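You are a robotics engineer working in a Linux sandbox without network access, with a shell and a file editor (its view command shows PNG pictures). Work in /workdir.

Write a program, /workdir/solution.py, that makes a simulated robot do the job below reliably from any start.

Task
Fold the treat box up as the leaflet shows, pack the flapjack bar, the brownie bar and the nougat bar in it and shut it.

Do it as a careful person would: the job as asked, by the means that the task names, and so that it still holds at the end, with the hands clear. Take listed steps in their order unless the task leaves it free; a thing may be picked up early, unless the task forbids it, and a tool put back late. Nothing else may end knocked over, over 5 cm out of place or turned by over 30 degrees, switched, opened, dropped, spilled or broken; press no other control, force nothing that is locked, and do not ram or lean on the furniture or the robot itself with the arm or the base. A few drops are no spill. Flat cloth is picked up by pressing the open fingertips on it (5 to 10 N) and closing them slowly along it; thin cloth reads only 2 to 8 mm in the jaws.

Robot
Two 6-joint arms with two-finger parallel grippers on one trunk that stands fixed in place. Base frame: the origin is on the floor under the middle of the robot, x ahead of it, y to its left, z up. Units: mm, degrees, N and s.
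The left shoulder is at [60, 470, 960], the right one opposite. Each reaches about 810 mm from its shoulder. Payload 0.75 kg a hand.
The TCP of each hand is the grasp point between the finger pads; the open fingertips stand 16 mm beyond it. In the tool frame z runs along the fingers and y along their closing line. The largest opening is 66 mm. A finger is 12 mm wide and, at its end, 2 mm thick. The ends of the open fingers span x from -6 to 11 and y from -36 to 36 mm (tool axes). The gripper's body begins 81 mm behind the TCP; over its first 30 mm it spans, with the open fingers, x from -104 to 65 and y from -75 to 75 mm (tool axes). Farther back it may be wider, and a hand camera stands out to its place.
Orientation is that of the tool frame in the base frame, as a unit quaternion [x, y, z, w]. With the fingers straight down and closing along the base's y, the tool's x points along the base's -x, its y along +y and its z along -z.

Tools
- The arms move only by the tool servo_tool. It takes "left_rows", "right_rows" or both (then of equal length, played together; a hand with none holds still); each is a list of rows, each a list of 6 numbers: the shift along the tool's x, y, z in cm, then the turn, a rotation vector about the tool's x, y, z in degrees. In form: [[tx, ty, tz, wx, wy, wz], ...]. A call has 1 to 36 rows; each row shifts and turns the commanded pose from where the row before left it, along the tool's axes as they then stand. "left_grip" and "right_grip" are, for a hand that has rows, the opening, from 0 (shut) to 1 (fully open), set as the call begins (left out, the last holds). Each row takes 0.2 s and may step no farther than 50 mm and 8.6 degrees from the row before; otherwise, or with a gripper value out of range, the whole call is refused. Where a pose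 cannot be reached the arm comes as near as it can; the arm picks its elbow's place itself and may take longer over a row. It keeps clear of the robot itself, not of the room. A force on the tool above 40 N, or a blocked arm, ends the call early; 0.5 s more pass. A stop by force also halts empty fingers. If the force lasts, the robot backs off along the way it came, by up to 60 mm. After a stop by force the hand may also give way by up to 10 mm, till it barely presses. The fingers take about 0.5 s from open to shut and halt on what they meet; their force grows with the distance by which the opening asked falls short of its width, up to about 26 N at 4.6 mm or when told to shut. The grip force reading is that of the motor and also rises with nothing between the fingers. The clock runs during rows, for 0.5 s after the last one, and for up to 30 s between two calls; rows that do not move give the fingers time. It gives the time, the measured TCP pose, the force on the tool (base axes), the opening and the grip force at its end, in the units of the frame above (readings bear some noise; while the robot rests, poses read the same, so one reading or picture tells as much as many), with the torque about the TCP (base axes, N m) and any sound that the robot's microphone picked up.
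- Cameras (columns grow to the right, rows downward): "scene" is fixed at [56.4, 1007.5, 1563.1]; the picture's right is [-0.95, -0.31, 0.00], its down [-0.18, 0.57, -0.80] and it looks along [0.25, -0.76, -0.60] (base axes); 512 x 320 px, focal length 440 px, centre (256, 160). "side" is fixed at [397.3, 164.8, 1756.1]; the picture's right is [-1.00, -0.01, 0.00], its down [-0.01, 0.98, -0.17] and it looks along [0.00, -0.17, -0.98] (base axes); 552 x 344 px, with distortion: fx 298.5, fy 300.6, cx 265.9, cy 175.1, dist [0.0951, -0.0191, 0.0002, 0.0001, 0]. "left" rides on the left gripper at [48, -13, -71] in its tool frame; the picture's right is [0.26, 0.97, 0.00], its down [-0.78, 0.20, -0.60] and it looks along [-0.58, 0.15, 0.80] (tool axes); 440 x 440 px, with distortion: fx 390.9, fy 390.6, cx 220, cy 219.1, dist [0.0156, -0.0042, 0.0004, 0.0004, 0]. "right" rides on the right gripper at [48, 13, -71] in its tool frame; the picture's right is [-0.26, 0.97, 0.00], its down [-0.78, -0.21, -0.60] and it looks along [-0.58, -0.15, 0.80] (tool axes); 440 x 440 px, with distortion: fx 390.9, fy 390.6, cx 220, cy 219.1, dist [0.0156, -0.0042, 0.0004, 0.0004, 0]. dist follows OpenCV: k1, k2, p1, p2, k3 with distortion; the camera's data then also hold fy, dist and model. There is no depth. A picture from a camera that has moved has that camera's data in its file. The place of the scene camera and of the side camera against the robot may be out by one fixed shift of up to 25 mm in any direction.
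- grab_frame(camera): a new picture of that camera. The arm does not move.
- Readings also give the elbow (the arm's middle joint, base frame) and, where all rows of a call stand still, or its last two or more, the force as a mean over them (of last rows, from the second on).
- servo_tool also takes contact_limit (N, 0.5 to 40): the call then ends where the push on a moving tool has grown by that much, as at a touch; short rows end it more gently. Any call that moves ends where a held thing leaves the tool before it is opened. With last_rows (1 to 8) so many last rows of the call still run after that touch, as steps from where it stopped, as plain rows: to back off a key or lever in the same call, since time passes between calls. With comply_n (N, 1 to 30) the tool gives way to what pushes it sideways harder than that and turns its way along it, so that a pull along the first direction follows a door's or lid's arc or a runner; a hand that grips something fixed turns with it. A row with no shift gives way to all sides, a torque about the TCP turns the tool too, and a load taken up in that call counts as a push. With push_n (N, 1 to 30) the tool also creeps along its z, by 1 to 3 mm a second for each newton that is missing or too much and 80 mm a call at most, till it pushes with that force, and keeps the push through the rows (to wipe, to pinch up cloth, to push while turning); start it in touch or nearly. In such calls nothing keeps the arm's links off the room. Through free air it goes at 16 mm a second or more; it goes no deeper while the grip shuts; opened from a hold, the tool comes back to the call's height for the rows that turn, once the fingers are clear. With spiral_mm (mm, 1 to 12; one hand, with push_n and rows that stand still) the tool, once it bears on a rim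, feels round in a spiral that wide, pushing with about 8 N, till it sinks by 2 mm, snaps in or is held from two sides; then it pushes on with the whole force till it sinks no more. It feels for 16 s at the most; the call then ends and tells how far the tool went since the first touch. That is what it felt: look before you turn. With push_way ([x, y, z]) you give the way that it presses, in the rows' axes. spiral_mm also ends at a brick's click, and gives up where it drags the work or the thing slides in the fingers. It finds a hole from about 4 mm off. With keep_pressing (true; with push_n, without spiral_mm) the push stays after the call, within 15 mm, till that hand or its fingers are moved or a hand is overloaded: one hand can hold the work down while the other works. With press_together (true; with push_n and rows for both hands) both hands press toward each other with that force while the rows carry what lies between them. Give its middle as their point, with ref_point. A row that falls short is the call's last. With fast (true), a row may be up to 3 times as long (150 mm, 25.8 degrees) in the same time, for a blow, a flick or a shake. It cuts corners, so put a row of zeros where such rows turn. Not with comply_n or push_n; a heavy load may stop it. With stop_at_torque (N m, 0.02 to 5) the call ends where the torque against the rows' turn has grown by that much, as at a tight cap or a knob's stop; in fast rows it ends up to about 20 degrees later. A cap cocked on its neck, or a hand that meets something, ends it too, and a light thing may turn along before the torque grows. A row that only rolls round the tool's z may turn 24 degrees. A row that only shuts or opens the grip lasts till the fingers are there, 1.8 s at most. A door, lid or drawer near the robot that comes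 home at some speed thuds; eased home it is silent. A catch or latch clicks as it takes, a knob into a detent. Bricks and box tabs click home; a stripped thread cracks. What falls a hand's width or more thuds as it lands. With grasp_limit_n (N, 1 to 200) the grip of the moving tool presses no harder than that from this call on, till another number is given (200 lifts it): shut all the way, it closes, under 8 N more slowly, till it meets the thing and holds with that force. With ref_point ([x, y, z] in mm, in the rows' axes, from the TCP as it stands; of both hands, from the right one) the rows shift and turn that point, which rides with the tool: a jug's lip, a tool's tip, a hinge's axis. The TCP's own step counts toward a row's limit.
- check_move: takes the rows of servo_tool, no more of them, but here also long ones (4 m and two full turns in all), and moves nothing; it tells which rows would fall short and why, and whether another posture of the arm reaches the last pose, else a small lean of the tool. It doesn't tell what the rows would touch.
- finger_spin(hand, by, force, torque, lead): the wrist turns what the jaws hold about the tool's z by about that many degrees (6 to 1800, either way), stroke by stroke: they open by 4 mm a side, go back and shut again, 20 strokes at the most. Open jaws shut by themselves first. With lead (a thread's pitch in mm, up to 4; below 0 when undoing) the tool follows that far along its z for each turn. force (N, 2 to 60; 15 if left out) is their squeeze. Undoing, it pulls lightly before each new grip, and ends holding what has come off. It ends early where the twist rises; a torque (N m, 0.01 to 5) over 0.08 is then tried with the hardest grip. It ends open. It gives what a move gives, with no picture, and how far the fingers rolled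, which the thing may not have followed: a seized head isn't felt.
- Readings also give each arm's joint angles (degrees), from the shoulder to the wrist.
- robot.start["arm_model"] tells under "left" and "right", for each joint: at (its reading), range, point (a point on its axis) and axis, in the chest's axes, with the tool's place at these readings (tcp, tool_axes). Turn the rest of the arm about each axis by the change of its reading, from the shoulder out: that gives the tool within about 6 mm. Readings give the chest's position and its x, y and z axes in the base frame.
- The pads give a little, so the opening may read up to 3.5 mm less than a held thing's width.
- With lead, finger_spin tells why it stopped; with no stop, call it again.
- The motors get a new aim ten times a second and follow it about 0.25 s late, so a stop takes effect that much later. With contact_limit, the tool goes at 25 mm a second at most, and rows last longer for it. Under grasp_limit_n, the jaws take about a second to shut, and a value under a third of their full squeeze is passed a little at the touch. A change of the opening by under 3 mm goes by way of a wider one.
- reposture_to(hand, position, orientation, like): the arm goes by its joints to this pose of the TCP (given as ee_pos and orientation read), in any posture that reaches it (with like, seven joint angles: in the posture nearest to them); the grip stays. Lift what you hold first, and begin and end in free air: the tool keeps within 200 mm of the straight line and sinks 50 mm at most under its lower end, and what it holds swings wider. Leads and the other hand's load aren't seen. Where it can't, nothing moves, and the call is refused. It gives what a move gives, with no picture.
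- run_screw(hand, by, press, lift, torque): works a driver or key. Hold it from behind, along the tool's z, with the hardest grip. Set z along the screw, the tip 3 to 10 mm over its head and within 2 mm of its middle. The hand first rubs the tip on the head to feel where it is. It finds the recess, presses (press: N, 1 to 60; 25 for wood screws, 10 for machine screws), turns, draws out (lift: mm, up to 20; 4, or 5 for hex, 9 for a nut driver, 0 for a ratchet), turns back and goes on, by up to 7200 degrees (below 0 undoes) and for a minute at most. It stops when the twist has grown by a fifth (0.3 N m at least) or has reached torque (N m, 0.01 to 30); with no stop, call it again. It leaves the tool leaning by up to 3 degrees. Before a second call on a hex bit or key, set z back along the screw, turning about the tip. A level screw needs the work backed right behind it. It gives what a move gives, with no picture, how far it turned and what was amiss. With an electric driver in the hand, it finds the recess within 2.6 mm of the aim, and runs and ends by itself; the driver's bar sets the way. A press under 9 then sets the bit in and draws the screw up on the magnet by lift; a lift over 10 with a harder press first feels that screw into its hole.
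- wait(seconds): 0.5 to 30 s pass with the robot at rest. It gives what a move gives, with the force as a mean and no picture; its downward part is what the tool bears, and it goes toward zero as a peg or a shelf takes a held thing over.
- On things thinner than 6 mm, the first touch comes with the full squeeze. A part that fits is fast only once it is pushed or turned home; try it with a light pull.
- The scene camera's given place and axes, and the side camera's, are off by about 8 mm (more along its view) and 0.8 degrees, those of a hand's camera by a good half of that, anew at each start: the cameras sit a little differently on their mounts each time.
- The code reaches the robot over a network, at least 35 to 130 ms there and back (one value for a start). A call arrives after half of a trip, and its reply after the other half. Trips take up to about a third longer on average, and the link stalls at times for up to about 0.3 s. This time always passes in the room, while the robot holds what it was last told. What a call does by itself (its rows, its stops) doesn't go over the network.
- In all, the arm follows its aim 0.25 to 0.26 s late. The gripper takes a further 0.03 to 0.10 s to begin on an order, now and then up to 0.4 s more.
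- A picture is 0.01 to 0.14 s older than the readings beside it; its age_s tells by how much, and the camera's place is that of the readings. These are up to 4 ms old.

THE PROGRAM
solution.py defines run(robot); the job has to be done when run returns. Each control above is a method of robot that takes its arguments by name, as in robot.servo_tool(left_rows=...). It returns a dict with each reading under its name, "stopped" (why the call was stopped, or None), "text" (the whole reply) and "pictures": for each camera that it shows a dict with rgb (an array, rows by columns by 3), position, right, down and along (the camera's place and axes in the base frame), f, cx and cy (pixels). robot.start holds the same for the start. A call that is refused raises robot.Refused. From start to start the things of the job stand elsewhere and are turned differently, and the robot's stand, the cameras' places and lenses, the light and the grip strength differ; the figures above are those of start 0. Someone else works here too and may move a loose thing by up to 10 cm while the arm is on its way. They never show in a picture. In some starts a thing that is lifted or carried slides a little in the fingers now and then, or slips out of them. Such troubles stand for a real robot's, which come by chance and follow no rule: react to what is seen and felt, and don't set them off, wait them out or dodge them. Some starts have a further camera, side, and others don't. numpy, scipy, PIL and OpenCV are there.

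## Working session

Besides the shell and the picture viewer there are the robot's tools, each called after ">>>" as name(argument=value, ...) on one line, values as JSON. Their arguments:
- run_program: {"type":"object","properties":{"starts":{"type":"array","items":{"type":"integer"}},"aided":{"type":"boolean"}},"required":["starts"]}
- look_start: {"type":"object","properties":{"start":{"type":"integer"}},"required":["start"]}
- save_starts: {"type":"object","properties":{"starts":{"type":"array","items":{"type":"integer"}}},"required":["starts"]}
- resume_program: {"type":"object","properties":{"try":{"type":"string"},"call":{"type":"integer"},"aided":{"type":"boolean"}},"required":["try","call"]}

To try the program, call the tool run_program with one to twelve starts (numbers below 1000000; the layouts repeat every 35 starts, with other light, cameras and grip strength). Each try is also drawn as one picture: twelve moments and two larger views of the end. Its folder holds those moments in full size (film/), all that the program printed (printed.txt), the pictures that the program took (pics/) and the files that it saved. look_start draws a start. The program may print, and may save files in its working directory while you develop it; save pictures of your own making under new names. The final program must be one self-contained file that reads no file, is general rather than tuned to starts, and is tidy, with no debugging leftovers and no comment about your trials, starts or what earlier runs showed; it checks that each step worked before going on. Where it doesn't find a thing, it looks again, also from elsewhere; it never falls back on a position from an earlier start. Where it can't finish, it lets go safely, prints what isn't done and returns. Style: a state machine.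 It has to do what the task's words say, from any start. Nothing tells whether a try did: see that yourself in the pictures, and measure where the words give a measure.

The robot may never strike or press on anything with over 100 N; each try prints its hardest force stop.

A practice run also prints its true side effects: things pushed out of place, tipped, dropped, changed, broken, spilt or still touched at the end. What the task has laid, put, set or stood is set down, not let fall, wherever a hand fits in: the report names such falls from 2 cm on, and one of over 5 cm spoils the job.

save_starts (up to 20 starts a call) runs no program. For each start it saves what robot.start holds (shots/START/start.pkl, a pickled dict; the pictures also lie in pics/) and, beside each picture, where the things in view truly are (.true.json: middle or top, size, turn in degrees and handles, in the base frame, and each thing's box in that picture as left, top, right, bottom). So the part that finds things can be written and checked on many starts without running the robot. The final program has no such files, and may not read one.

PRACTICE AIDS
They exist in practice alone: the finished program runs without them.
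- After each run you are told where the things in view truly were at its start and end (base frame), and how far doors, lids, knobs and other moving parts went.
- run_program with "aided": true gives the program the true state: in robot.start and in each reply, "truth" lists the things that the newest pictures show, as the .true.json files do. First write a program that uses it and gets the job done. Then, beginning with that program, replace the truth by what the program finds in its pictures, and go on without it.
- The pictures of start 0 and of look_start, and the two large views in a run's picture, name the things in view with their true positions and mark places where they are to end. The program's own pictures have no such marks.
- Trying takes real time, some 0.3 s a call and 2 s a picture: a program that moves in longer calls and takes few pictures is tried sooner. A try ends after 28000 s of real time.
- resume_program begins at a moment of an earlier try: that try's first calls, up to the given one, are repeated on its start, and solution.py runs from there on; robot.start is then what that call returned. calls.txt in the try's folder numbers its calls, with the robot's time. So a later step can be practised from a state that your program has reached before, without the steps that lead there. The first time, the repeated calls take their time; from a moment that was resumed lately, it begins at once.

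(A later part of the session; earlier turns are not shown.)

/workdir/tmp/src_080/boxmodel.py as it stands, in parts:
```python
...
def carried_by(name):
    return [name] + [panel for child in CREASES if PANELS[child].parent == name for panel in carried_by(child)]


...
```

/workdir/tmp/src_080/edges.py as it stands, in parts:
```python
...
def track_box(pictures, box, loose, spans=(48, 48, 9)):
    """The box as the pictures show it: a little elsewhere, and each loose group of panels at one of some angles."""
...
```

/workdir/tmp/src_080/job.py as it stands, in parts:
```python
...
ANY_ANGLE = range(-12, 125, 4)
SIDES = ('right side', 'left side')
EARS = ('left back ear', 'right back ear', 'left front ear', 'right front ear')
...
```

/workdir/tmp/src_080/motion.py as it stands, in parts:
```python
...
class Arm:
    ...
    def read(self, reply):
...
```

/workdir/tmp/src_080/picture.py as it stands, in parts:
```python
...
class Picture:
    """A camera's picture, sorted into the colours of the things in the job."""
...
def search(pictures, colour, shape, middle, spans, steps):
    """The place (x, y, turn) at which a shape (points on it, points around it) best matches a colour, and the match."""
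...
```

View /workdir/runs/080_start97/film.png

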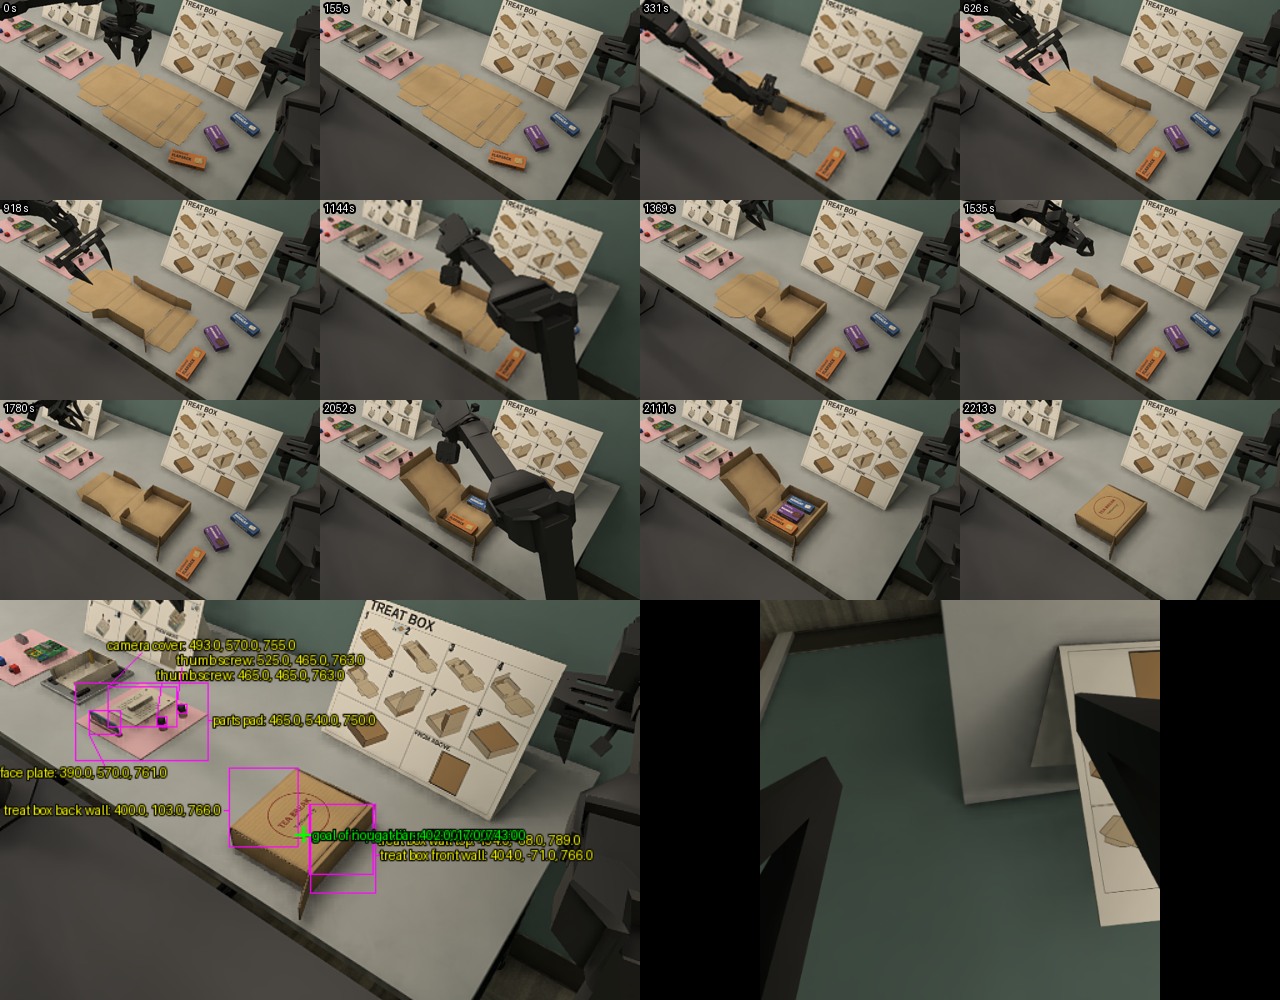

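```bash
cd /workdir; for s in runs/080_*; do echo $s: $(cat $s/printed.txt | head -5); done; cat src/edges.py; cat src/boxmodel.py
```

```text
runs/080_start100:
runs/080_start101:
runs/080_start90:
runs/080_start91:
runs/080_start92:
runs/080_start93:
runs/080_start94:
runs/080_start95:
runs/080_start96:
runs/080_start97:
runs/080_start98:
runs/080_start99:
from picture import *

# ---------------------------------------------------------------- the box in pictures

def blank_map():
    """The number (from 1) of the panel at each square millimetre of the flat blank."""
    numbers = np.zeros((1000, 1000), np.uint8)
    for number, panel in enumerate(PANELS.values()):
        cv2.fillPoly(numbers, [np.int32(np.rint(panel.outline[:, :2] + 500))], number + 1)
    return numbers


def panel_at(points):
    column, row = np.moveaxis(np.clip(np.rint(points[..., :2] + 500), 0, 999).astype(int), -1, 0)
    return BLANK_MAP[row, column]


def blank_edges(step=5.0):
    """Rows of: panel, whether on its crease, a point on its edge, the direction along it and the direction out."""
    rows = []
    for number, (name, panel) in enumerate(PANELS.items()):
        children = [i + 1 for i, other in enumerate(PANELS.values()) if other.parent == name]
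        for a, b in zip(panel.outline, np.roll(panel.outline, -1, 0)):
            along, count = unit(b - a), int(np.linalg.norm(b - a) / step)
            outward = np.cross(along, [0, 0, 1])
            for point in np.linspace(a, b, 2 * count + 1)[1::2]:
                if panel_at(point + 2 * outward) not in children:
                    on_crease = panel.parent is not None and abs(apply(inverse(panel.hinge), point)[0]) < 0.1
                    rows.append([number, on_crease, *point, *along, *outward])
    return np.array(rows)


BLANK_MAP = blank_map()
BLANK_EDGES = blank_edges()
NEAR_BLANK = grid_points(np.arange(-420, 420, 20.0), np.arange(-420, 480, 20.0)) @ rot_z(20)


def shape_of(inside):
    """Of the points near the blank, those inside a figure and those just around it."""
    return NEAR_BLANK[inside], NEAR_BLANK[~inside & (cdist(NEAR_BLANK, NEAR_BLANK[inside]).min(1) < 30)]


BLANK_SHAPE = shape_of(panel_at(NEAR_BLANK) > 0)


def hits_card(frames, eye, points, within=np.inf):
    """Whether the lines of sight to some points meet the card, up to so many times their length."""
    hit = np.zeros(len(points), bool)
    for number, T in enumerate(frames):
        start, ways = apply(inverse(T), eye), (points - eye) @ T[:3, :3]
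        share = -start[2] / (ways[:, 2] + 1e-9)
        hit |= (share > 0) & (share < within) & (panel_at(start + share[:, None] * ways) == number + 1)
    return hit


def frames_of(box):
    return np.array(list(panel_frames(box.pose, box.angles).values()))


def trace_box(picture, box, reach, kinds, panels=PANELS):
    """The box's edges as found near where they should show: panel, point on it, pixel, direction across, strength, kind."""
    frames, eye = frames_of(box), picture.camera[:3, 3]
    edges = BLANK_EDGES[np.array([name in panels for name in PANELS])[BLANK_EDGES[:, 0].astype(int)]]
    panel, on_crease = edges[:, 0].astype(int), edges[:, 1] > 0
    turns = frames[panel, :3, :3]
    points, along, outward = [np.einsum('nij,nj->ni', turns, edges[:, i:i + 3]) for i in (2, 5, 8)]
    points += frames[panel, :3, 3]
    sight, normal = points - eye, turns[:, :, 2]
    far = np.linalg.norm(sight, axis=1)
    aside = np.cross(along, sight)
    aside *= (np.sign(np.sum(aside * outward, 1)) / np.linalg.norm(aside, axis=1))[:, None]
    clear = ~hits_card(frames, eye, points + aside * (3 + 3 * far / picture.focal[0])[:, None])
    flat = np.array([name in WIDE_CREASES and abs(box.angles[name]) < 4 for name in PANELS])[panel]
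    folded = np.array([name in CREASES and abs(box.angles[name]) > 25 for name in PANELS])[panel]
    facing = np.where(on_crease, -np.sum(normal * sight, 1), np.sum(normal * aside, 1))
    offset = CARD / 2 * np.where((on_crease & clear)[:, None], aside, normal * np.sign(facing)[:, None])
    seen = ~hits_card(frames, eye, points + offset, 1 - 6 / far)
    sorts = {'outline': clear, 'crease': on_crease & flat & ~clear,
             'shade': ~clear & np.where(on_crease, folded, points[:, 2] > TABLE + 10)}
    found = []
    for kind in kinds:
        use = np.flatnonzero(seen & sorts[kind])
        pixels, across, strength = picture.trace(kind, (points + offset)[use], along[use], aside[use], reach)
        local = edges[use, 2:5] + np.einsum('nji,nj->ni', turns[use], offset[use])
        found.append(np.c_[panel[use], local, pixels, across, strength, np.full(len(use), kind == 'shade')][strength >= 0])
    return np.concatenate(found)


WIDE_CREASES = [name for name in CREASES if name not in FRONT]


def edge_misses(picture, camera, frames, found):
    T = frames[found[:, 0].astype(int)]
    points = np.einsum('nij,nj->ni', T[:, :3, :3], found[:, 1:4]) + T[:, :3, 3]
    return np.sum((picture.project(points, camera) - found[:, 4:6]) * found[:, 6:8], 1)


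def place_camera(picture, box, roughly_known):
    """Put a picture's camera where the flat blank shows it to be. Gives the weight of that evidence, or None."""
    if roughly_known:
        seeming, _ = search([picture], 'card', BLANK_SHAPE, box.place, (60, 60, 9), (12, 12, 3))
        picture.camera = box.pose @ inverse(on_table(seeming, CARD / 2)) @ picture.camera
    frames, scale = frames_of(box), picture.scale_at(box.pose[:3, 3])
    for reach in np.maximum(np.array([16, 10] * roughly_known + [7, 4, 4]) * min(scale, 1.1), 2.5):
        found = trace_box(picture, box, reach, ['outline'] + ['crease'] * bool(reach < 8 and scale > 0.7))
        found = found[found[:, 8] > 1]
        if len(found) < 50:
            return None
        change, weight, left = refine(lambda x: edge_misses(picture, nudged(picture.camera, x), frames, found),
                                      6, [10, 10, 10, 2, 2, 2], reach / 5)
        picture.camera = nudged(picture.camera, change)
    picture.report = (len(found), np.median(np.abs(left)))
    return weight if np.median(np.abs(left)) < 0.6 else None


def agreement(pictures, box, panels=PANELS):
    """How many points of the box's edges show where they should, and how many should."""
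    frames, shown, due = frames_of(box), 0.0, 1e-6
    for picture in pictures:
        found = trace_box(picture, box, 4, ('outline', 'shade'), panels)
        worth = np.where(found[:, 9] > 0, 0.5, 1)
        shown += worth @ ((found[:, 8] > 1) * np.exp(-(edge_misses(picture, picture.camera, frames, found) / 2.5) ** 2))
        due += worth.sum()
    return shown, due


def covering(picture, vote, box):
    """By how many square centimetres card outweighs other things where the box should show."""
    area = np.zeros(vote.shape, np.uint8)
    for T, panel in zip(frames_of(box), PANELS.values()):
        cv2.fillPoly(area, [np.int32(16 * np.clip(picture.project(apply(T, panel.outline)), -2000, 2000))], 1, shift=4)
    return vote[area > 0].sum() / (10 * picture.scale_at(box.pose[:3, 3])) ** 2


def fit_box(pictures, box, doubts, reaches):
    """Refine the box's place, and the angles that are in doubt, by its edges."""
    def changed(change):
        return box.but(box.place + change[:3], {name: box.angles[name] + by for name, by in zip(doubts, change[3:])})

    def misses(change):
        frames = frames_of(changed(change))
        return np.concatenate([edge_misses(picture, picture.camera, frames, rows) * (rows[:, 8] > 1) / (1 + rows[:, 9])
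                               for picture, rows in zip(pictures, found)])

    scales = [picture.scale_at(box.pose[:3, 3]) for picture in pictures]
    for reach in reaches:
        found = [trace_box(picture, box, max(reach * scale, 2.5), ['outline'] + ['shade', 'crease'][:(reach < 7) * (1 + (scale > 0.7))])
                 for picture, scale in zip(pictures, scales)]
        box = changed(refine(misses, 3 + len(doubts), [10, 10, 3, *doubts.values()], reach / 5)[0])
    return box


def track_box(pictures, box, loose, spans=(48, 48, 9)):
    """The box as the pictures show it: a little elsewhere, and each loose group of panels at one of some angles."""
    shadow = hits_card(frames_of(box), pictures[0].camera[:3, 3], apply(box.pose, NEAR_BLANK))
    place, _ = search(pictures[:1], 'card', shape_of(shadow), box.place, spans, (12, 12, 3))
    box = max((fit_box(pictures, guess, {}, (12, 8, 5)) for guess in (box, box.but(place))), key=lambda b: agreement(pictures, b)[0])
    views = [(picture, picture.vote('card')) for picture in pictures]
    for group in loose:
        box = max((box.but(box.place, dict(zip(group, angles))) for angles in product(*group.values())),
                  key=lambda b: np.dot(agreement(pictures, b), (1, -0.3)) + 0.7 * sum(covering(*view, b) for view in views))
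    doubts = {name: 1.0 for name in CREASES if box.angles[name] > 10}
    return fit_box(pictures, box, {**doubts, **{name: 8.0 for group in loose for name in group}}, (5, 4, 3))


def fingertip_edges():
    """Points on the open fingers' outline, with the directions along and out of it (tool frame)."""
    rows = []
    for s in (1, -1):
        rows += [[x, s * 33, 16, 1, 0, 0, 0, -s, 1] for x in np.linspace(0.6, 6.4, 8)]
        for corner, along, outward, length in (([-1.3, s * 33, 16], [-0.352, s * 0.096, -1], [-1, -s, 0], 24),
                                               ([8.4, s * 35.5, 16], [0.212, s * 0.409, -1], [1, 0, 0], 12)):
            rows += [[*(corner + back * np.array(along)), *along, *outward] for back in np.linspace(2, length, 10)]
    return np.split(np.array(rows), 3, axis=1)


def place_on_hand(picture):
    """Put a picture's camera where the open fingers show it to be on the hand. Gives the weight of that evidence."""
    points, along, outward = fingertip_edges()
    for reach in (60, 40, 25, 15, 8, 4, 3):
        pixels, across, strength = picture.trace('finger', points, along, outward, reach)
        change, weight, left = refine(lambda x: np.sum((picture.project(points, nudged(picture.camera, x)) - pixels) * across, 1)
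                                      * (strength > 1), 6, [4, 4, 4, *[0.05 if reach > 10 else 0.2] * 3], reach / 4)
        picture.camera = nudged(picture.camera, change)
    picture.report = np.mean((strength > 1) & (np.abs(left) < 0.7))
    return weight if np.mean((strength > 1) & (np.abs(left) < 0.7)) > 0.7 else None
from motion import *

# ---------------------------------------------------------------- the box
# Box frame: origin in the middle of the base's card, x toward the right side, y toward the lid.

CARD = 3.0


def mirrored(outline):
    return [(-x, y) for x, y in outline[::-1]]


def both_halves(half):
    return half + mirrored(half)


def box_panels():
    """For each panel of the flat blank: its parent, its hinge (x toward the parent) and its outline."""
    panels = {'base': (None, (0, 0), 0, both_halves([(96.5, -86.6), (96.5, 86.6)])),
              'front wall': ('base', (0, -86.6), 90, both_halves([(98, -134.6), (98, -86.6)])),
              'wall top': ('front wall', (0, -134.6), 90, both_halves([(93.7, -141.4), (93.7, -134.6)])),
              'inner wall': ('wall top', (0, -141.4), 90, both_halves(
                  [(35.3, -187.5), (37, -190.5), (69, -190.5), (70.7, -187.5), (90.7, -187.5), (93.3, -141.4)])),
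              'back wall': ('base', (0, 86.6), -90, both_halves([(96.5, 86.6), (96.5, 134.7)])),
              'lid': ('back wall', (0, 134.7), -90, both_halves([(91.9, 134.7), (91.9, 297.7)])),
              'lid flap': ('lid', (0, 297.7), -90, both_halves([(88, 297.7), (77, 337.5)]))}
    for hand, s in (('right', 1), ('left', -1)):
        for name, parent, (x, y), heading, outline in (
                ('side', 'base', (96.5, 0), 90 + 90 * s, [(96.5, -84), (144.7, -84), (144.7, 84), (96.5, 84)]),
                ('front ear', hand + ' side', (121.2, -83.2), 90,
                 [(99.7, -143.2), (132.7, -143.2), (142.7, -123.2), (142.7, -83.2), (99.7, -83.2)]),
                ('back ear', hand + ' side', (121.2, 83.2), -90,
                 [(99.7, 83.2), (142.7, 83.2), (142.7, 118.3), (132.7, 138.3), (99.7, 138.3)]),
                ('lid wing', 'lid', (91.9, 230), 90 + 90 * s,
                 [(91.9, 141), (98.5, 142.5), (110, 149.5), (122, 166), (132, 186), (132, 275), (91.9, 291)])):
            panels[hand + ' ' + name] = (parent, (s * x, y), heading, outline if s > 0 else mirrored(outline))
    return {name: Panel(parent, frame([*hinge, 0], rot_z(heading)), np.c_[np.array(outline, float), np.zeros(len(outline))])
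            for name, (parent, hinge, heading, outline) in panels.items()}


Panel = namedtuple('Panel', 'parent hinge outline')
PANELS = box_panels()
CREASES = list(PANELS)[1:]
FRONT = ('front wall', 'wall top', 'inner wall')


def panel_frames(pose, angles):
    """For each panel, the frame that takes its flat outline to where it is."""
    frames = {'base': pose}
    for name in CREASES:
        parent, hinge, _ = PANELS[name]
        frames[name] = frames[parent] @ hinge @ frame(R=rot_y(angles[name])) @ inverse(hinge)
    return frames


def carried_by(name):
    return [name] + [panel for child in CREASES if PANELS[child].parent == name for panel in carried_by(child)]


def panel_length(name):
    return -apply(inverse(PANELS[name].hinge), PANELS[name].outline)[:, 0].min()


def spread_points(outline, step=15.0):
    """Points along an outline and along smaller copies of it."""
    rings = [outline.mean(0) + share * (outline - outline.mean(0)) for share in (1, 0.66, 0.33)]
    return np.concatenate([np.linspace(a, b, int(np.linalg.norm(b - a) / step) + 1, endpoint=False)
                           for ring in rings for a, b in zip(ring, np.roll(ring, -1, 0))])


PANEL_POINTS = {name: spread_points(panel.outline) for name, panel in PANELS.items()}


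class Box:
    """Where the box is thought to lie and how far each crease is folded."""

    def __init__(self):
        self.place = np.zeros(3)        # x, y and turn
        self.angles = dict.fromkeys(CREASES, 0.0)

    def but(self, place, angles=()):
        other = Box()
        other.place, other.angles = np.array(place, float), {**self.angles, **dict(angles)}
        return other

    @property
    def pose(self):
        return frame([self.place[0], self.place[1], TABLE + CARD / 2], rot_z(self.place[2]))

    def hinge(self, name):
        return panel_frames(self.pose, self.angles)[PANELS[name].parent] @ PANELS[name].hinge

    def height_of(self, name, y):
        """How far a point on the blank's middle line is off the table."""
        return apply(panel_frames(np.eye(4), self.angles)[name], [0, y, 0])[2]

    def raised_points(self):
        """Points on the panels that are off the table."""
        frames = panel_frames(self.pose, self.angles)
        points = np.concatenate([apply(frames[name], PANEL_POINTS[name]) for name in PANELS])
        return points[points[:, 2] > TABLE + 12]
```

```bash
cd /workdir; cat > t49.py <<'F'
import sys,re,glob
for run in sys.argv[1].split(','):
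  for d in sorted(glob.glob('runs/%s_start*'%run)):
    t=open(d+'/out.txt').read()
    a=t.find('fold_sides'); b=t.find('close_front')
    if a<0: continue
    out=[]; cur=None
    for l in t[a:b].split('\n'):
        m=re.search(r'== (\w+) side (\w+) (\S+)',l)
        if m: cur=m.group(1)[0].upper(); out.append('| %s'%cur)
        m=re.search(r' top (\d+) ',l)
        if m:
            v=re.search(r' %s=(-?\d+)'%cur,l); out.append('%s:%s'%(m.group(1),v.group(1) if v else '?'))
        if ' LOOK ' in l and cur:
            v=re.findall(r' (%s[FB]?)=(-?\d+/-?\d+)'%cur,l)
            out.append(' '.join(('>' if len(k)==1 else k[1].lower())+x for k,x in v if len(k)==1 or abs(int(x.split('/')[0]))>12))
        if '## ' in l and 'fold_ears' in l and cur: cur=None; out.append('\n      EARS')
        if ' LOOK ' in l and not cur: out.append(' '.join(re.findall(r'[LR][FB]?=-?\d+/-?\d+',l))+';')
    print(d[5:],' '.join(out))
F
python3 t49.py 075
```

```text
075_start104 | R 44:9 >9/8 | R 68:58 >30/30 | R 102:116 >60/62 | R 146:141 >83/85 | R 150:145 >85/88  | L 44:21 >13/11 | L 71:66 >32/31 | L 103:117 >67/68 | L 146:138 >81/79  | L 150:143 >82/70 | L 154:144 >87/85 f-14/-13 b-14/-13 
      EARS L=79/80 LB=86/91; R=77/77 RB=90/89; L=79/80 LF=84/84; R=75/77 RF=88/88; | R 95:92 >86/88 f88/87 b90/89 | L 95:92 >88/85 f84/89 b86/82
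075_start115 | R 44:41 >16/17 | R 81:78 >43/43 | R 146:140 >84/88  | R 150:143 >83/86 | L 44:43 >16/13 | L 73:70 >34/26 | L 94:109 >62/61 | L 146:143 >84/69 >84/72 | L 150:145 >86/69 | L 154:148 >88/83 f-17/-18 b-17/-16 
      EARS L=78/79 LB=87/87; R=77/78 RB=90/90; L=79/79 LF=82/71; L=79/79 LF=89/88; R=75/76 RF=88/88; | R 95:92 >86/87 f88/87 b90/90 | L 95:92 >88/84 f88/90 b87/88
075_start79 | R 44:42 >16/16 | R 80:79 >44/44  | R 146:143 >81/83 | R 150:146 >87/86 f-14/-13 b-14/-13 | L 44:42 >19/18 | L 82:85 >48/48 | L 146:141 >82/80 | L 150:140 >83/81  | L 154:147 >89/74 f-18/-7 b-18/2 | L 158:151 >90/73 f-28/-25 b-28/8 | L 162:162 >94/93 f-42/-38 b-42/0 
      EARS L=84/84 LB=-35/6; L=83/84 LB=96/95; R=78/80 RB=88/87; L=83/83 LF=84/84; R=78/79 RF=89/94; | R 95:92 >87/87 f89/90 b88/83
075_start81 | R 44:10 >10/9 | R 69:59 >31/30 | R 102:115 >60/60 | R 114:107 >67/67  | R 146:141 >83/82 | R 150:144 >86/85 | L 44:41 >15/12 | L 72:72 >34/34 | L 102:115 >66/69 | L 146:140 >81/84  | L 150:142 >86/84 
      EARS L=78/78 LB=86/86 RB=-10/2; R=77/78 RB=89/89; L=77/77 LF=84/84; R=75/76 RF=87/87; | R 95:92 >86/87 f87/87 b89/89 | L 95:91 >86/90 f84/86 b86/85
075_start82 | R 44:41 >18/12 | R 72:75 >38/34 >38/33 | R 101:113 >59/58 | R 146:142 >84/86 | L 44:41 >19/5 | L 49:62 >34/26 | L 94:110 >54/49 | L 146:140 >82/76  | R 150:144 >86/88 | L 150:142 >86/79 >86/87 
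      EARS L=78/77 LB=89/99; R=76/76 LB=89/98 RB=89/89; L=77/78 LF=83/83 LB=89/98; R=76/77 RF=89/93 LB=89/100; | R 95:92 >86/86 f89/87 b89/88 | L 95:92 >86/81 f82/82 b89/90 >86/87 f82/83 b89/88
075_start83 | R 44:16 >16/16 | R 80:79 >43/46 | R 146:139 >81/84  | R 150:146 >88/87 f-15/-14 b-15/-14 | L 44:15 >15/12 | L 72:62 >33/33 | L 101:114 >66/65  | L 146:142 >82/79 | L 150:142 >84/81 | L 154:148 >89/87 f-20/-19 b-20/-19 
      EARS L=79/81 LB=88/91; R=78/80 RB=86/85; L=80/80 LF=84/84; R=76/77 RF=88/88; | R 95:92 >88/89 f88/87 b86/85 | L 95:92 >90/87 f84/90 b88/88
075_start84 | R 44:6 >6/5 | R 49:42 >20/21 | R 44:59 >30/31 | R 103:121 >70/73 | R 146:140 >82/86  | R 150:147 >88/87 f-17/-15 b-17/-16 | L 44:9 >9/5 | L 49:50 >25/24 | L 88:94 >47/44 | L 146:141 >82/78 | L 150:146 >86/83 | L 154:150 >90/73 f-26/-23 b-26/-15 | L 158:154 >91/88 f-31/-30 b-31/-30 
      EARS L=82/83 LB=86/86; R=78/80 RB=88/88; L=81/81 LF=85/88; R=78/79 RF=87/90; | R 95:92 >88/88 f87/88 b88/88 | L 95:92 >92/89 f85/78 b86/87
075_start85 | R 44:16 >16/13 | R 73:65 >34/34 | R 102:116 >66/66 | R 146:142 >83/80  | R 150:146 >87/84 f-13/-11 | L 44:42 >19/19 | R 154:151 >90/88 f-28/-27 b-28/-27 | L 83:82 >46/47 | L 146:139 >82/82  | L 150:145 >87/86 
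      EARS L=79/80 LB=87/89; R=80/81 RB=87/87; L=78/79 LF=86/93; R=80/81 LF=86/93 RF=87/86; | R 95:92 >90/88 f86/88 b87/87 | L 95:92 >88/86 f85/88 b87/87
075_start86 | R 44:12 >12/12 | R 72:60 >31/31 | R 103:117 >68/68 | R 146:142 >84/85 | R 150:145 >87/87  | L 44:? >1/-1 | L 44:42 >19/18 | L 44:64 >36/34  | L 104:118 >68/68 | L 146:142 >82/75 | L 150:143 >84/83 | L 154:142 >84/82  
      EARS L=75/76 LB=89/89; R=78/79 RB=87/86; L=76/76 LF=86/85; R=78/79 RF=89/93; | R 95:92 >87/88 f89/89 b87/87 | L 95:92 >85/81 f86/87 b89/89 | L 105:92 >85/81 f86/87 b89/89
075_start87 | R 44:40 >18/20 | R 84:83 >46/48 | R 146:140 >82/84  | R 150:143 >86/86 | L 44:14 >14/12 | L 72:71 >33/31 | L 103:117 >62/61 | L 146:144 >82/81 | L 150:143 >85/84  
      EARS L=77/77 LB=88/87; R=77/78 RB=89/88; L=78/79 LF=84/89; R=76/77 RF=88/89; | R 95:92 >87/88 f88/88 b89/88 | L 95:92 >86/82 f84/80 b88/88
075_start88 | R 44:12 >12/12 | R 72:56 >30/29 | R 97:116 >66/66 | R 146:142 >84/86  | R 150:143 >85/84 | L 44:7 >7/7 | L 67:53 >26/23 | L 87:94 >46/45 | L 146:141 >83/80  | L 150:143 >88/87 f-20/-19 b-20/-19 
      EARS L=79/80 LB=88/89; R=76/77 RB=89/89; L=79/81 LF=83/83; R=74/74 RF=91/94; | R 95:92 >86/87 f91/91 b89/89 | L 95:92 >89/86 f83/88 b88/88
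075_start89 | R 44:16 >16/17 | R 81:76 >42/42 | R 146:141 >82/83 | R 150:143 >86/86  | L 44:43 >19/17 | L 81:82 >46/46  | L 146:140 >82/82 | L 150:143 >86/85 
      EARS L=77/78 LB=87/86; R=77/78 RB=89/89; L=77/77 LF=86/89; R=76/77 RF=88/87; | R 95:92 >86/87 f87/87 b89/89 | L 95:92 >86/87 f86/86 b87/86
```

```bash
cd /workdir; grep -l "look" t3*.py t4*.py | head -20; cat t41.py; cat src/eyes.py | sed -n 1,80p; nproc
```

```text
t41.py
t42.py
import sys,pickle,glob,time; sys.path.insert(0,'src')
from job import *
import edges
from multiprocessing import Pool
def load(f):
    d=pickle.load(open(f,'rb')); return d,[Picture(*p) for p in d['pics']]
def variants(f):
    d,pictures=load(f)
    if not any('lid' in g for g in d['tag']): return None
    box=d['before']; t=d['truth']
    box=fit_box(pictures,box.but(t.place),{},(5,))
    group=[g for g in d['tag'] if 'lid' in g][0]
    moving = [name for name in PANELS if any(name in carried_by(first) for first in group)]
    out=[]
    for panels in (moving,PANELS):
        t0=time.time()
        sc=[(np.dot(agreement(pictures,box.but(box.place,dict(zip(group,a))),panels),(1,-.3)),a) for a in product(*group.values())]
        good=max(s for s in sc if abs(s[1][0]-t.angles['back wall'])<13 and abs(sum(s[1])-t.angles['back wall']-t.angles['lid'])<12)
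        bad=max(s for s in sc if abs(sum(s[1])-t.angles['back wall']-t.angles['lid'])>25)
        out.append('%4d %-9s'%(good[0]-bad[0],bad[1]))
    return f[5:-4].replace('_start','/')+' %d/%d '%(t.angles['back wall'],t.angles['lid'])+' | '.join(out)+' %.1fs'%(time.time()-t0)
if __name__=='__main__':
    fs=[f for f in sorted(glob.glob('runs/068_*/look*.pkl')) if int(f.split('look')[1][:-4])>600]
    with Pool(2) as p:
        for r in p.imap(variants,fs):
            if r: print(r)
from edges import *

# ---------------------------------------------------------------- looking

ERROR_SIZES = np.array([5, 5, 2, 1, 0.5, 0.5, 2.5, 2, 2, 4, 4, 6, 0.4, 0.4, 0.4])
WORKTOP = grid_points(np.arange(270, 580, 10), np.arange(-200, 450, 10)) + [0, 0, TABLE]


def leaflet_shape(width=424.0, height=304.0, step=19.0):
    points = grid_points(np.arange(-1.5 * step, height + 2 * step, step), np.arange(-12.5, 13) * step)
    inside = (abs(points[:, 0] - height / 2) < height / 2) & (abs(points[:, 1]) < width / 2)
    points = np.where(points[:, :1] < 0, points, points @ rot_y(60))
    return points[inside], points[~inside]


def blank_and_table(box):
    return apply(box.pose, np.r_[BLANK_SHAPE[0][::3], BLANK_SHAPE[1]])


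def bearing(arm, point):
    return np.degrees(np.arctan2(point[1] - arm.shoulder[1], point[0] - arm.shoulder[0]))


class Eyes:
    """The cameras: where they sit (those of the hands in the tool frame) and how they tint things."""

    def __init__(self, rig):
        self.rig, self.casts = rig, {}
        self.cameras = {name: camera_frame(data) for name, data in rig.robot.start['pictures'].items()}
        self.fixed = [name for name in ('scene', 'side') if name in self.cameras]
        for arm in rig.arms:
            self.cameras[arm.name] = inverse(arm.pose) @ self.cameras[arm.name]

    def hand_camera(self, arm, q, errors):
        return arm.chain(q, errors)[0] @ nudged(self.cameras[arm.name], errors[9:])

    def grab(self, name, camera):
        return Picture(self.rig.robot.grab_frame(camera=name)['pictures'][name], camera, self.casts.get(name))

    def from_hand(self, arm):
        return self.grab(arm.name, self.hand_camera(arm, arm.q, arm.errors))

    def from_scene(self):
        return self.grab('scene', self.cameras['scene'])

    def from_afar(self):
        return [self.grab(name, self.cameras[name]) for name in self.fixed]

    def viewpoints(self, arm, target, distance):
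        """Poses in which a hand's camera looks down at a target, each with its line of sight."""
        mount = self.cameras[arm.name]
        for swing, lean, roll in product((-40, -20, 0, 20, 40), (5, 20, 33, 45), range(-135, 181, 45)):
            R = leaning(bearing(arm, target) + swing, lean, roll)
            sight = R @ mount[:3, :3] @ unit([0, -0.12, 1])
            if sight[2] < -0.62:
                yield frame(target - distance * sight - R @ mount[:3, 3], R), sight

    def look_at(self, arm, target, distance=370.0, slant=0.0):
        """A picture from a hand over the target, with so much slant of the line of sight away from the robot."""
        ways = [(8 * (sight[0] - slant) ** 2 + 2 * sight[1] ** 2, [T]) for T, sight in self.viewpoints(arm, target, distance)]
        T, = self.rig.easiest(arm, ways, as_balls(self.rig.box.raised_points(), 30))
        self.rig.park(self.rig.other(arm))
        self.rig.travel(arm, T, FULL_GAP)
        return self.from_hand(arm)

    def find_blank(self, box):
        """Find the flat blank with the fixed cameras."""
        pictures = self.from_afar()
        for name, picture in zip(self.fixed, pictures):
            self.learn_cast(name, [picture], WORKTOP)
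        box.place, match = max((search(pictures, 'card', BLANK_SHAPE, [420, 60, turn], (200, 320, 90), (20, 20, 10))
                                for turn in (0, 180)), key=lambda found: found[1])
        return match > 0.4

    def place_fixed_cameras(self, box):
        """Set the fixed cameras right by the flat blank, and find the leaflet. Gives their pictures."""
        pictures = self.from_afar()
        for name, picture in zip(self.fixed, pictures):
            if place_camera(picture, box, True) is not None:
                self.cameras[name] = picture.camera
2
```

```bash
cd /workdir; cat src/picture.py; cat > t50.py <<'F'
import sys,re,glob
for run in sys.argv[1].split(','):
  for d in sorted(glob.glob('runs/%s_start*'%run)):
    t=open(d+'/out.txt').read()
    a=t.find('fold_lid_edges'); b=t.find('pack_bars')
    if a<0: continue
    out=[]; cur=None
    for l in t[a:b].split('\n'):
        m=re.search(r'== (right lid wing|left lid wing|lid flap)',l)
        if m: cur={'r':'RW','le':'LW','li':'flap'}[m.group(1)[:2].replace('ri','r')]; out.append('| %s'%cur[0])
        m=re.search(r' top (\d+) ',l)
        if m:
            v=re.search(r' %s=(-?\d+)'%cur,l); out.append('%s:%s'%(m.group(1),v.group(1) if v else '?'))
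        if 'fold_back' in l: cur='B'
        if ' LOOK ' in l and cur:
            out.append(' '.join(('>' if cur!='B' else 'B')+x for x in re.findall(r' %s=(-?\d+/-?\d+)'%cur,l)))
    print(d[10:],' '.join(out))
F
python3 t50.py 075
```

```text
from rig import *

# ---------------------------------------------------------------- pictures

WRAPPERS = ('orange', 'purple', 'blue')


def camera_frame(data):
    axes = np.array([data['right'], data['down'], data['along']], float).T
    return frame(data['position'], Rot.from_matrix(axes).as_matrix())


def nudged(T, change):
    return T @ frame(change[:3], rot_vec(change[3:6]))


def on_table(place, height=0.0):
    return frame([place[0], place[1], TABLE + height], rot_z(place[2]))


class Picture:
    """A camera's picture, sorted into the colours of the things in the job."""

    def __init__(self, data, camera, cast=None):
        self.data, self.camera = data, camera
        self.focal = np.array([data['f'], data.get('fy', data['f'])])
        self.centre = np.array([data['cx'], data['cy']]) - 0.5
        self.dist = np.zeros(5) if data.get('dist') is None else np.asarray(data['dist'])
        red, green, blue = cv2.split(cv2.GaussianBlur(np.asarray(data['rgb'], np.float32), (0, 0), 1.0) + 6)
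        self.light = np.log((red + green + blue) / 3)
        self.warmth = (red - blue) / (red + blue + 8)
        self.tints = np.log(red / green), np.log(green / blue)
        self.dark, self.black = [self.light < np.percentile(self.light, 90) - by for by in (0.75, 1.1)]
        self.sort_colours(cast)

    def sort_colours(self, cast):
        bare, card = ((-0.03, 0.02), (0.2, 0.36)) if cast is None else cast
        a, b = [(self.tints[i] - bare[i]) / (card[i] - bare[i]) * usual for i, usual in enumerate((0.24, 0.35))]
        hue, depth = np.degrees(np.arctan2(b, a)), np.hypot(a, b)
        ruddy = a > 0.25 + 0.38 * b + 0.07 * self.dark
        self.colours = {'orange': (hue > 20) & (hue < 65) & ruddy, 'purple': (hue > -80) & (hue < -35) & (depth > 0.22),
                        'blue': (hue > -165) & (hue < -115) & (depth > 0.2), 'pink': (abs(hue) < 22) & (depth > 0.15) & ~self.dark,
                        'card': (hue > 42) & (hue < 72) & (depth > 0.22) & ~ruddy & ~self.black,
                        'paper': (0.6 * a + 0.8 * b > 0.028) & (a > -0.03) & ~self.dark, 'table': (depth < 0.1) & ~self.dark}
        self.hidden = cv2.dilate(np.uint8(self.black | (self.dark & (depth < 0.1)) | self.colours['orange']), np.ones((5, 5)))

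    def project(self, points, camera=None):
        local = apply(inverse(self.camera if camera is None else camera), points)
        x, y = np.moveaxis(local[..., :2] / np.maximum(local[..., 2:], 1.0), -1, 0)
        k1, k2, p1, p2, k3 = self.dist
        r2 = np.minimum(x * x + y * y, 2)
        scale = 1 + r2 * (k1 + r2 * (k2 + r2 * k3))
        return np.stack([x * (scale + 2 * p1 * y + 2 * p2 * x) + p2 * r2,
                         y * (scale + 2 * p2 * x + 2 * p1 * y) + p1 * r2], -1) * self.focal + self.centre

    def scale_at(self, point):
        """Pixels to the millimetre."""
        return self.focal[0] / np.linalg.norm(self.camera[:3, 3] - point)

    def at(self, image, points):
        """The values of an image where some points show; 0 outside the picture."""
        column, row = np.moveaxis(np.rint(self.project(points)), -1, 0)
        inside = (row >= 0) & (row < image.shape[0]) & (column >= 0) & (column < image.shape[1])
        return image[(row * inside).astype(int), (column * inside).astype(int)] * inside

    def area_of(self, corners):
        """The pixels in which a convex body shows."""
        outline = cv2.convexHull(np.int32(16 * np.clip(self.project(corners), -2000, 2000)))
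        return cv2.fillConvexPoly(np.zeros(self.light.shape, np.uint8), outline, 1, shift=4) > 0

    def vote(self, colour):
        """1 where the colour shows, -1 where another does, and about 0 where an arm may be in the way."""
        shown = np.uint8(self.colours[colour])
        if colour in WRAPPERS:
            for patch in cv2.findContours(cv2.medianBlur(shown, 3), cv2.RETR_EXTERNAL, cv2.CHAIN_APPROX_SIMPLE)[0]:
                cv2.fillConvexPoly(shown, cv2.convexHull(patch), 1)
        return cv2.blur(np.where(shown, 1, np.where(self.dark, -0.1, -1)).astype(np.float32), (3, 3))

    def tints_at(self, points):
        return np.transpose([self.at(tint, points[self.at(~self.dark, points)]) for tint in self.tints])

    def trace(self, kind, points, along, outward, reach):
        """Look across edges for what the picture shows of them: pixels, directions across and strengths (-1: hidden)."""
        middle = self.project(points)
        across = (self.project(points + along) - middle) @ [[0, -1], [1, 0]]
        across *= (np.sign(np.sum(across * (self.project(points + outward) - middle), 1))
                   / (np.linalg.norm(across, axis=1) + 1e-9))[:, None]
        offsets = np.arange(-reach - 7, reach + 7.1, 0.5)
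        where = (middle[:, None] + offsets[:, None] * across[:, None]).transpose(2, 0, 1)[::-1]
        profile = map_coordinates(self.warmth if kind == 'outline' else self.light, where, order=1, cval=np.nan)
        if kind == 'crease':
            strength = gaussian_filter1d(profile - profile[:, [len(offsets) // 2]], 4, order=2) / 0.0004
        else:
            slope = gaussian_filter1d(np.log(np.exp(profile) + 55) if kind == 'finger' else profile, 2, order=1)
            strength = {'outline': -slope / 0.008, 'shade': abs(slope) / 0.008, 'finger': slope / 0.02}[kind]
        in_sight = (map_coordinates(self.hidden, where, order=0, cval=1) == 0)[:, 14:-14] | (kind == 'finger')
        strength, offsets = np.nan_to_num(strength[:, 14:-14]) * in_sight, offsets[14:-14]
        peaks = (strength[:, 1:-1] >= strength[:, :-2]) & (strength[:, 1:-1] > strength[:, 2:]) & (strength[:, :-2] * strength[:, 2:] > 0)
        best = np.argmax(peaks * strength[:, 1:-1] / (1 + (offsets[1:-1] / reach) ** 2), 1)
        rows = np.arange(len(best))
        before, peak, after = [strength[rows, best + i] for i in range(3)]
        found = offsets[best + 1] + 0.25 * peaks[rows, best] * (before - after) / np.minimum(before - 2 * peak + after, -1e-9)
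        return middle + found[:, None] * across, across, np.where(in_sight.all(1) | (peak > 1), peak * peaks[rows, best], -1)


def cast_of(pictures, points):
    """The tints of bare table and of card, judged at points of which a good share shows either."""
    tints = np.concatenate([picture.tints_at(points) for picture in pictures])
    if len(tints) < 50:
        return None
    bands = np.array_split(tints[tints.sum(1).argsort()], 10)
    bare, card = np.median(bands[1], 0), np.median(bands[-2], 0)
    return (bare, card) if (card - bare).min() > 0.08 else None


def search(pictures, colour, shape, middle, spans, steps):
    """The place (x, y, turn) at which a shape (points on it, points around it) best matches a colour, and the match."""
    points = np.concatenate(shape)
    weights = np.repeat([1, -1], [len(part) for part in shape]) / len(points)
    votes, spans, steps = [picture.vote(colour) for picture in pictures], np.array(spans, float), np.array(steps, float)
    for _ in range(3):
        xs, ys, turns = [m + np.arange(-span, span + 1e-6, step) for m, span, step in zip(middle, spans, steps)]
        spots = grid_points(xs, ys) + [0, 0, TABLE]
        scores = np.array([np.mean([picture.at(vote, spots[:, None] + points @ rot_z(turn).T) @ weights
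                                    for picture, vote in zip(pictures, votes)], 0) for turn in turns])
        turn, spot = np.unravel_index(scores.argmax(), scores.shape)
        middle, spans, steps = np.r_[spots[spot, :2], turns[turn]], steps * 4 / 3, steps / 3
    return middle, scores.max()


def climb(merit, place):
    """The place (x, y, turn) near the one given that has the most merit."""
    best = merit(place)
    for step in (6, 2, 0.7):
        for _ in range(20):
            value, near = max(((merit(place + by), place + by) for by in product((-step, 0, step), repeat=3)), key=lambda pair: pair[0])
            if value <= best:
                break
            best, place = value, near
    return place


def grid_points(xs, ys):
    return np.array(list(product(xs, ys, [0.0])))


def refine(misses, count, doubts, noise):
    """The change of some values that makes the misses (pixels) least, the weight of that evidence, and the misses left."""
    start = misses(np.zeros(count))
    slopes = np.array([(misses(step * 0.01) - start) / 0.01 for step in np.eye(count)]).T
    change = np.zeros(count)
    for _ in range(6):
        weighted = slopes.T / (noise ** 2 + (start + slopes @ change) ** 2)
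        change = -np.linalg.solve(weighted @ slopes + np.diag(np.asarray(doubts, float) ** -2), weighted @ start)
    return change, weighted @ slopes, start + slopes @ change
tart104 | R 52:12 >12/10 | R 82:72 >36/35 | R 103:117 >68/68 | R 158:162 >96/99  | L 52:46 >23/17 | L 93:114 >64/63 | L 158:162 >88/85 | L 162:166 >86/82 | L 166:169 >99/97 | f 56:50 >26/23 | f 91:100 >54/54  | f 106:110 >63/63 B29/28 B41/38
tart115 | R 52:20 >20/21 | R 101:120 >70/70 | R 158:164 >96/95 | L 52:48 >25/33 | L 101:112 >66/65 | L 158:163 >96/90 | f 56:50 >25/25 | f 93:108 >62/63  B28/22 B28/24 B40/38 B40/36
tart79 | R 52:21 >21/20 | R 100:120 >68/69 | R 158:163 >96/94 | L 52:50 >21/18 | L 94:112 >60/60 | L 158:162 >96/93 | f 56:52 >26/25 | f 89:106 >61/61 B29/26 B40/33
tart81 | R 52:20 >20/19 | R 95:113 >66/67 | R 158:162 >94/88 | R 162:166 >98/96 | L 52:48 >24/20 | L 100:116 >63/66 | L 158:160 >94/98 | f 56:49 >25/23 | f 91:108 >62/62 B29/25 B40/35
tart82 | R 52:52 >22/20 | R 100:121 >67/67 | R 158:164 >96/94 | L 52:51 >24/18 | L 94:114 >65/64 | L 158:162 >95/92 | f 56:53 >25/24 | f 92:108 >62/62 B27/26 B40/36
tart83 | R 52:19 >19/18 | R 94:118 >63/63 | R 158:163 >96/95 | L 52:51 >25/21 | L 101:119 >62/62 | L 158:165 >98/94 | f 56:48 >24/25 | f 93:110 >62/63 B29/23 B40/36
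tart84 | R 52:10 >10/9 | R 81:57 >26/24 | R 100:119 >69/74 | R 158:164 >95/94  | L 52:1 >1/-2 | L 52:2 >2/0 | L 52:53 >27/25  | L 102:115 >66/66 | L 158:164 >93/89 | f 56:49 >25/25 | f 89:107 >62/62  B29/27 B40/37
tart85 | R 52:20 >20/20 | R 96:115 >66/67 | R 158:162 >95/90 | L 52:13 >13/12 | L 84:86 >50/51 | L 158:159 >84/83 | L 162:166 >99/102 | f 56:54 >25/25 | f 89:102 >59/61  B29/28 B41/35
tart86 | R 52:19 >19/19 | R 95:119 >69/69 | R 99:104 >69/69 | R 158:162 >95/85 | R 162:168 >100/98  | L 52:48 >23/19 | L 95:106 >58/57 | L 158:162 >89/87 | L 162:167 >92/89 | f 56:50 >25/25  | f 90:106 >61/61 B29/28 B40/37
tart87 | R 52:52 >22/23 | R 103:122 >71/73 | R 158:163 >96/94  | L 52:18 >18/14 | L 90:96 >60/58 | L 158:160 >93/90 | f 56:58 >29/30 | f 90:102 >60/60  B27/24 B41/35
tart88 | R 52:11 >11/12 | R 84:59 >33/33 | R 101:120 >70/70 | R 158:166 >97/96 | L 52:47 >24/20 | L 96:111 >57/57 | L 158:164 >96/93 | f 56:17 >17/18 | f 90:104 >60/61 B28/25 B40/33
tart89 | R 52:22 >20/18 | R 94:118 >68/69 | R 158:162 >94/96 | L 52:49 >25/23 | L 103:116 >61/60 | L 158:161 >94/93 | f 56:54 >26/24 | f 92:108 >62/62 B29/25 B40/35
```

```bash
cd /workdir; cat > t51.py <<'F'
import sys,pickle,glob,time; sys.path.insert(0,'src')
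from job import *
from multiprocessing import Pool
def load(f):
    d=pickle.load(open(f,'rb')); return d
EAR=range(-72,125,6)
def variants(f):
    d=load(f); tag=d['tag']
    if not tag: return None
    name=list(tag[0])[0]; t=d['truth']; box=d['before']
    if name in SIDES and t.angles[name]>75:
        ears=carried_by(name)[1:]
        if box.angles[ears[0]]<40:
            kind='S'; loose=[{name:ANY_ANGLE}]+[{e:range(-48,9,8)} for e in ears]+[{name:ANY_ANGLE}]
        else:
            kind='Q'; loose=[{name:ANY_ANGLE}]+[{e:EAR} for e in ears]
    elif name in EARS:
        kind='E'; loose=[{name:EAR}]+tag[1:]+[{name:EAR}]
    else: return None
    pictures=[Picture(*p) for p in d['pics']]
    names=list(dict.fromkeys(k for g in loose for k in g))
    t0=time.time()
    a,b=[track_box(pictures,box,l) for l in (tag,loose)]
    ea,eb=[np.array([x.angles[k]-t.angles[k] for k in names]) for x in (a,b)]
    return kind,f[14:-4],name,np.int32([t.angles[k] for k in names]),np.int32(np.round(ea)),np.int32(np.round(eb))
if __name__=='__main__':
    fs=sorted(glob.glob('runs/075_*/look*.pkl')); n=0
    with Pool(2) as p:
        for r in p.imap(variants,fs):
            n+=bool(r)
            if r and max(abs(r[4]).max(),abs(r[5]).max())>6: print(*r)
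    print(n)
F
time python3 t51.py
```

```text
S 104/look369 left side [82 -6 -6] [-13   6   7] [-13   6   7]
Q 104/look499 left side [88 84 86] [-3  5 -4] [ -3   1 -85]
S 115/look312 left side [83 -7 -7] [-14   8   8] [-14   8   8]
S 115/look357 left side [ 85 -10 -10] [-16  13  10] [-16  13  10]
E 115/look433 left front ear [82 78] [-11   1] [-11   1]
E 115/look450 left front ear [88 78] [0 1] [-24   1]
S 79/look352 left side [ 88 -17 -17] [-15  11  20] [-2  8 20]
S 79/look379 left side [ 89 -27 -27] [-17   3  36] [-2  0 28]
S 79/look408 left side [ 94 -41 -41] [-2  3 42] [-2  0  1]
E 79/look422 left back ear [-35  83] [41  1] [0 1]
S 81/look265 right side [ 85 -10 -10] [-1  1 13] [-1  1 13]
S 82/look411 left side [ 85 -10 -10] [-6 11  2] [-6 11  2]
E 82/look431 left back ear [89 77] [10  0] [0 0]
Q 82/look516 left side [86 82 88] [-5  0  1] [ -6 -82   1]
Q 83/look495 left side [89 83 87] [-2  6  0] [ -2   1 -87]
S 84/look334 left side [81 -2 -2] [-4  2  1] [-3 12  0]
S 84/look386 left side [ 89 -26 -26] [-16   3  11] [-3  1  1]
Q 84/look515 left side [91 85 86] [-3 -7  1] [ -3   1 -85]
S 85/look245 right side [ 87 -12 -12] [-3  1 14] [-8  4 15]
E 85/look428 left front ear [85 77] [7 1] [3 1]
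S 86/look183 right side [84 -7 -7] [ 1  0 13] [ 1 -1 13]
S 86/look348 left side [82 -4 -4] [-7  3  3] [-7  3  3]
Q 88/look503 left side [88 82 87] [-3  5  0] [ -3   0 -87]
134
real	2m21.868s
user	4m38.223s
sys	0m0.541s
```

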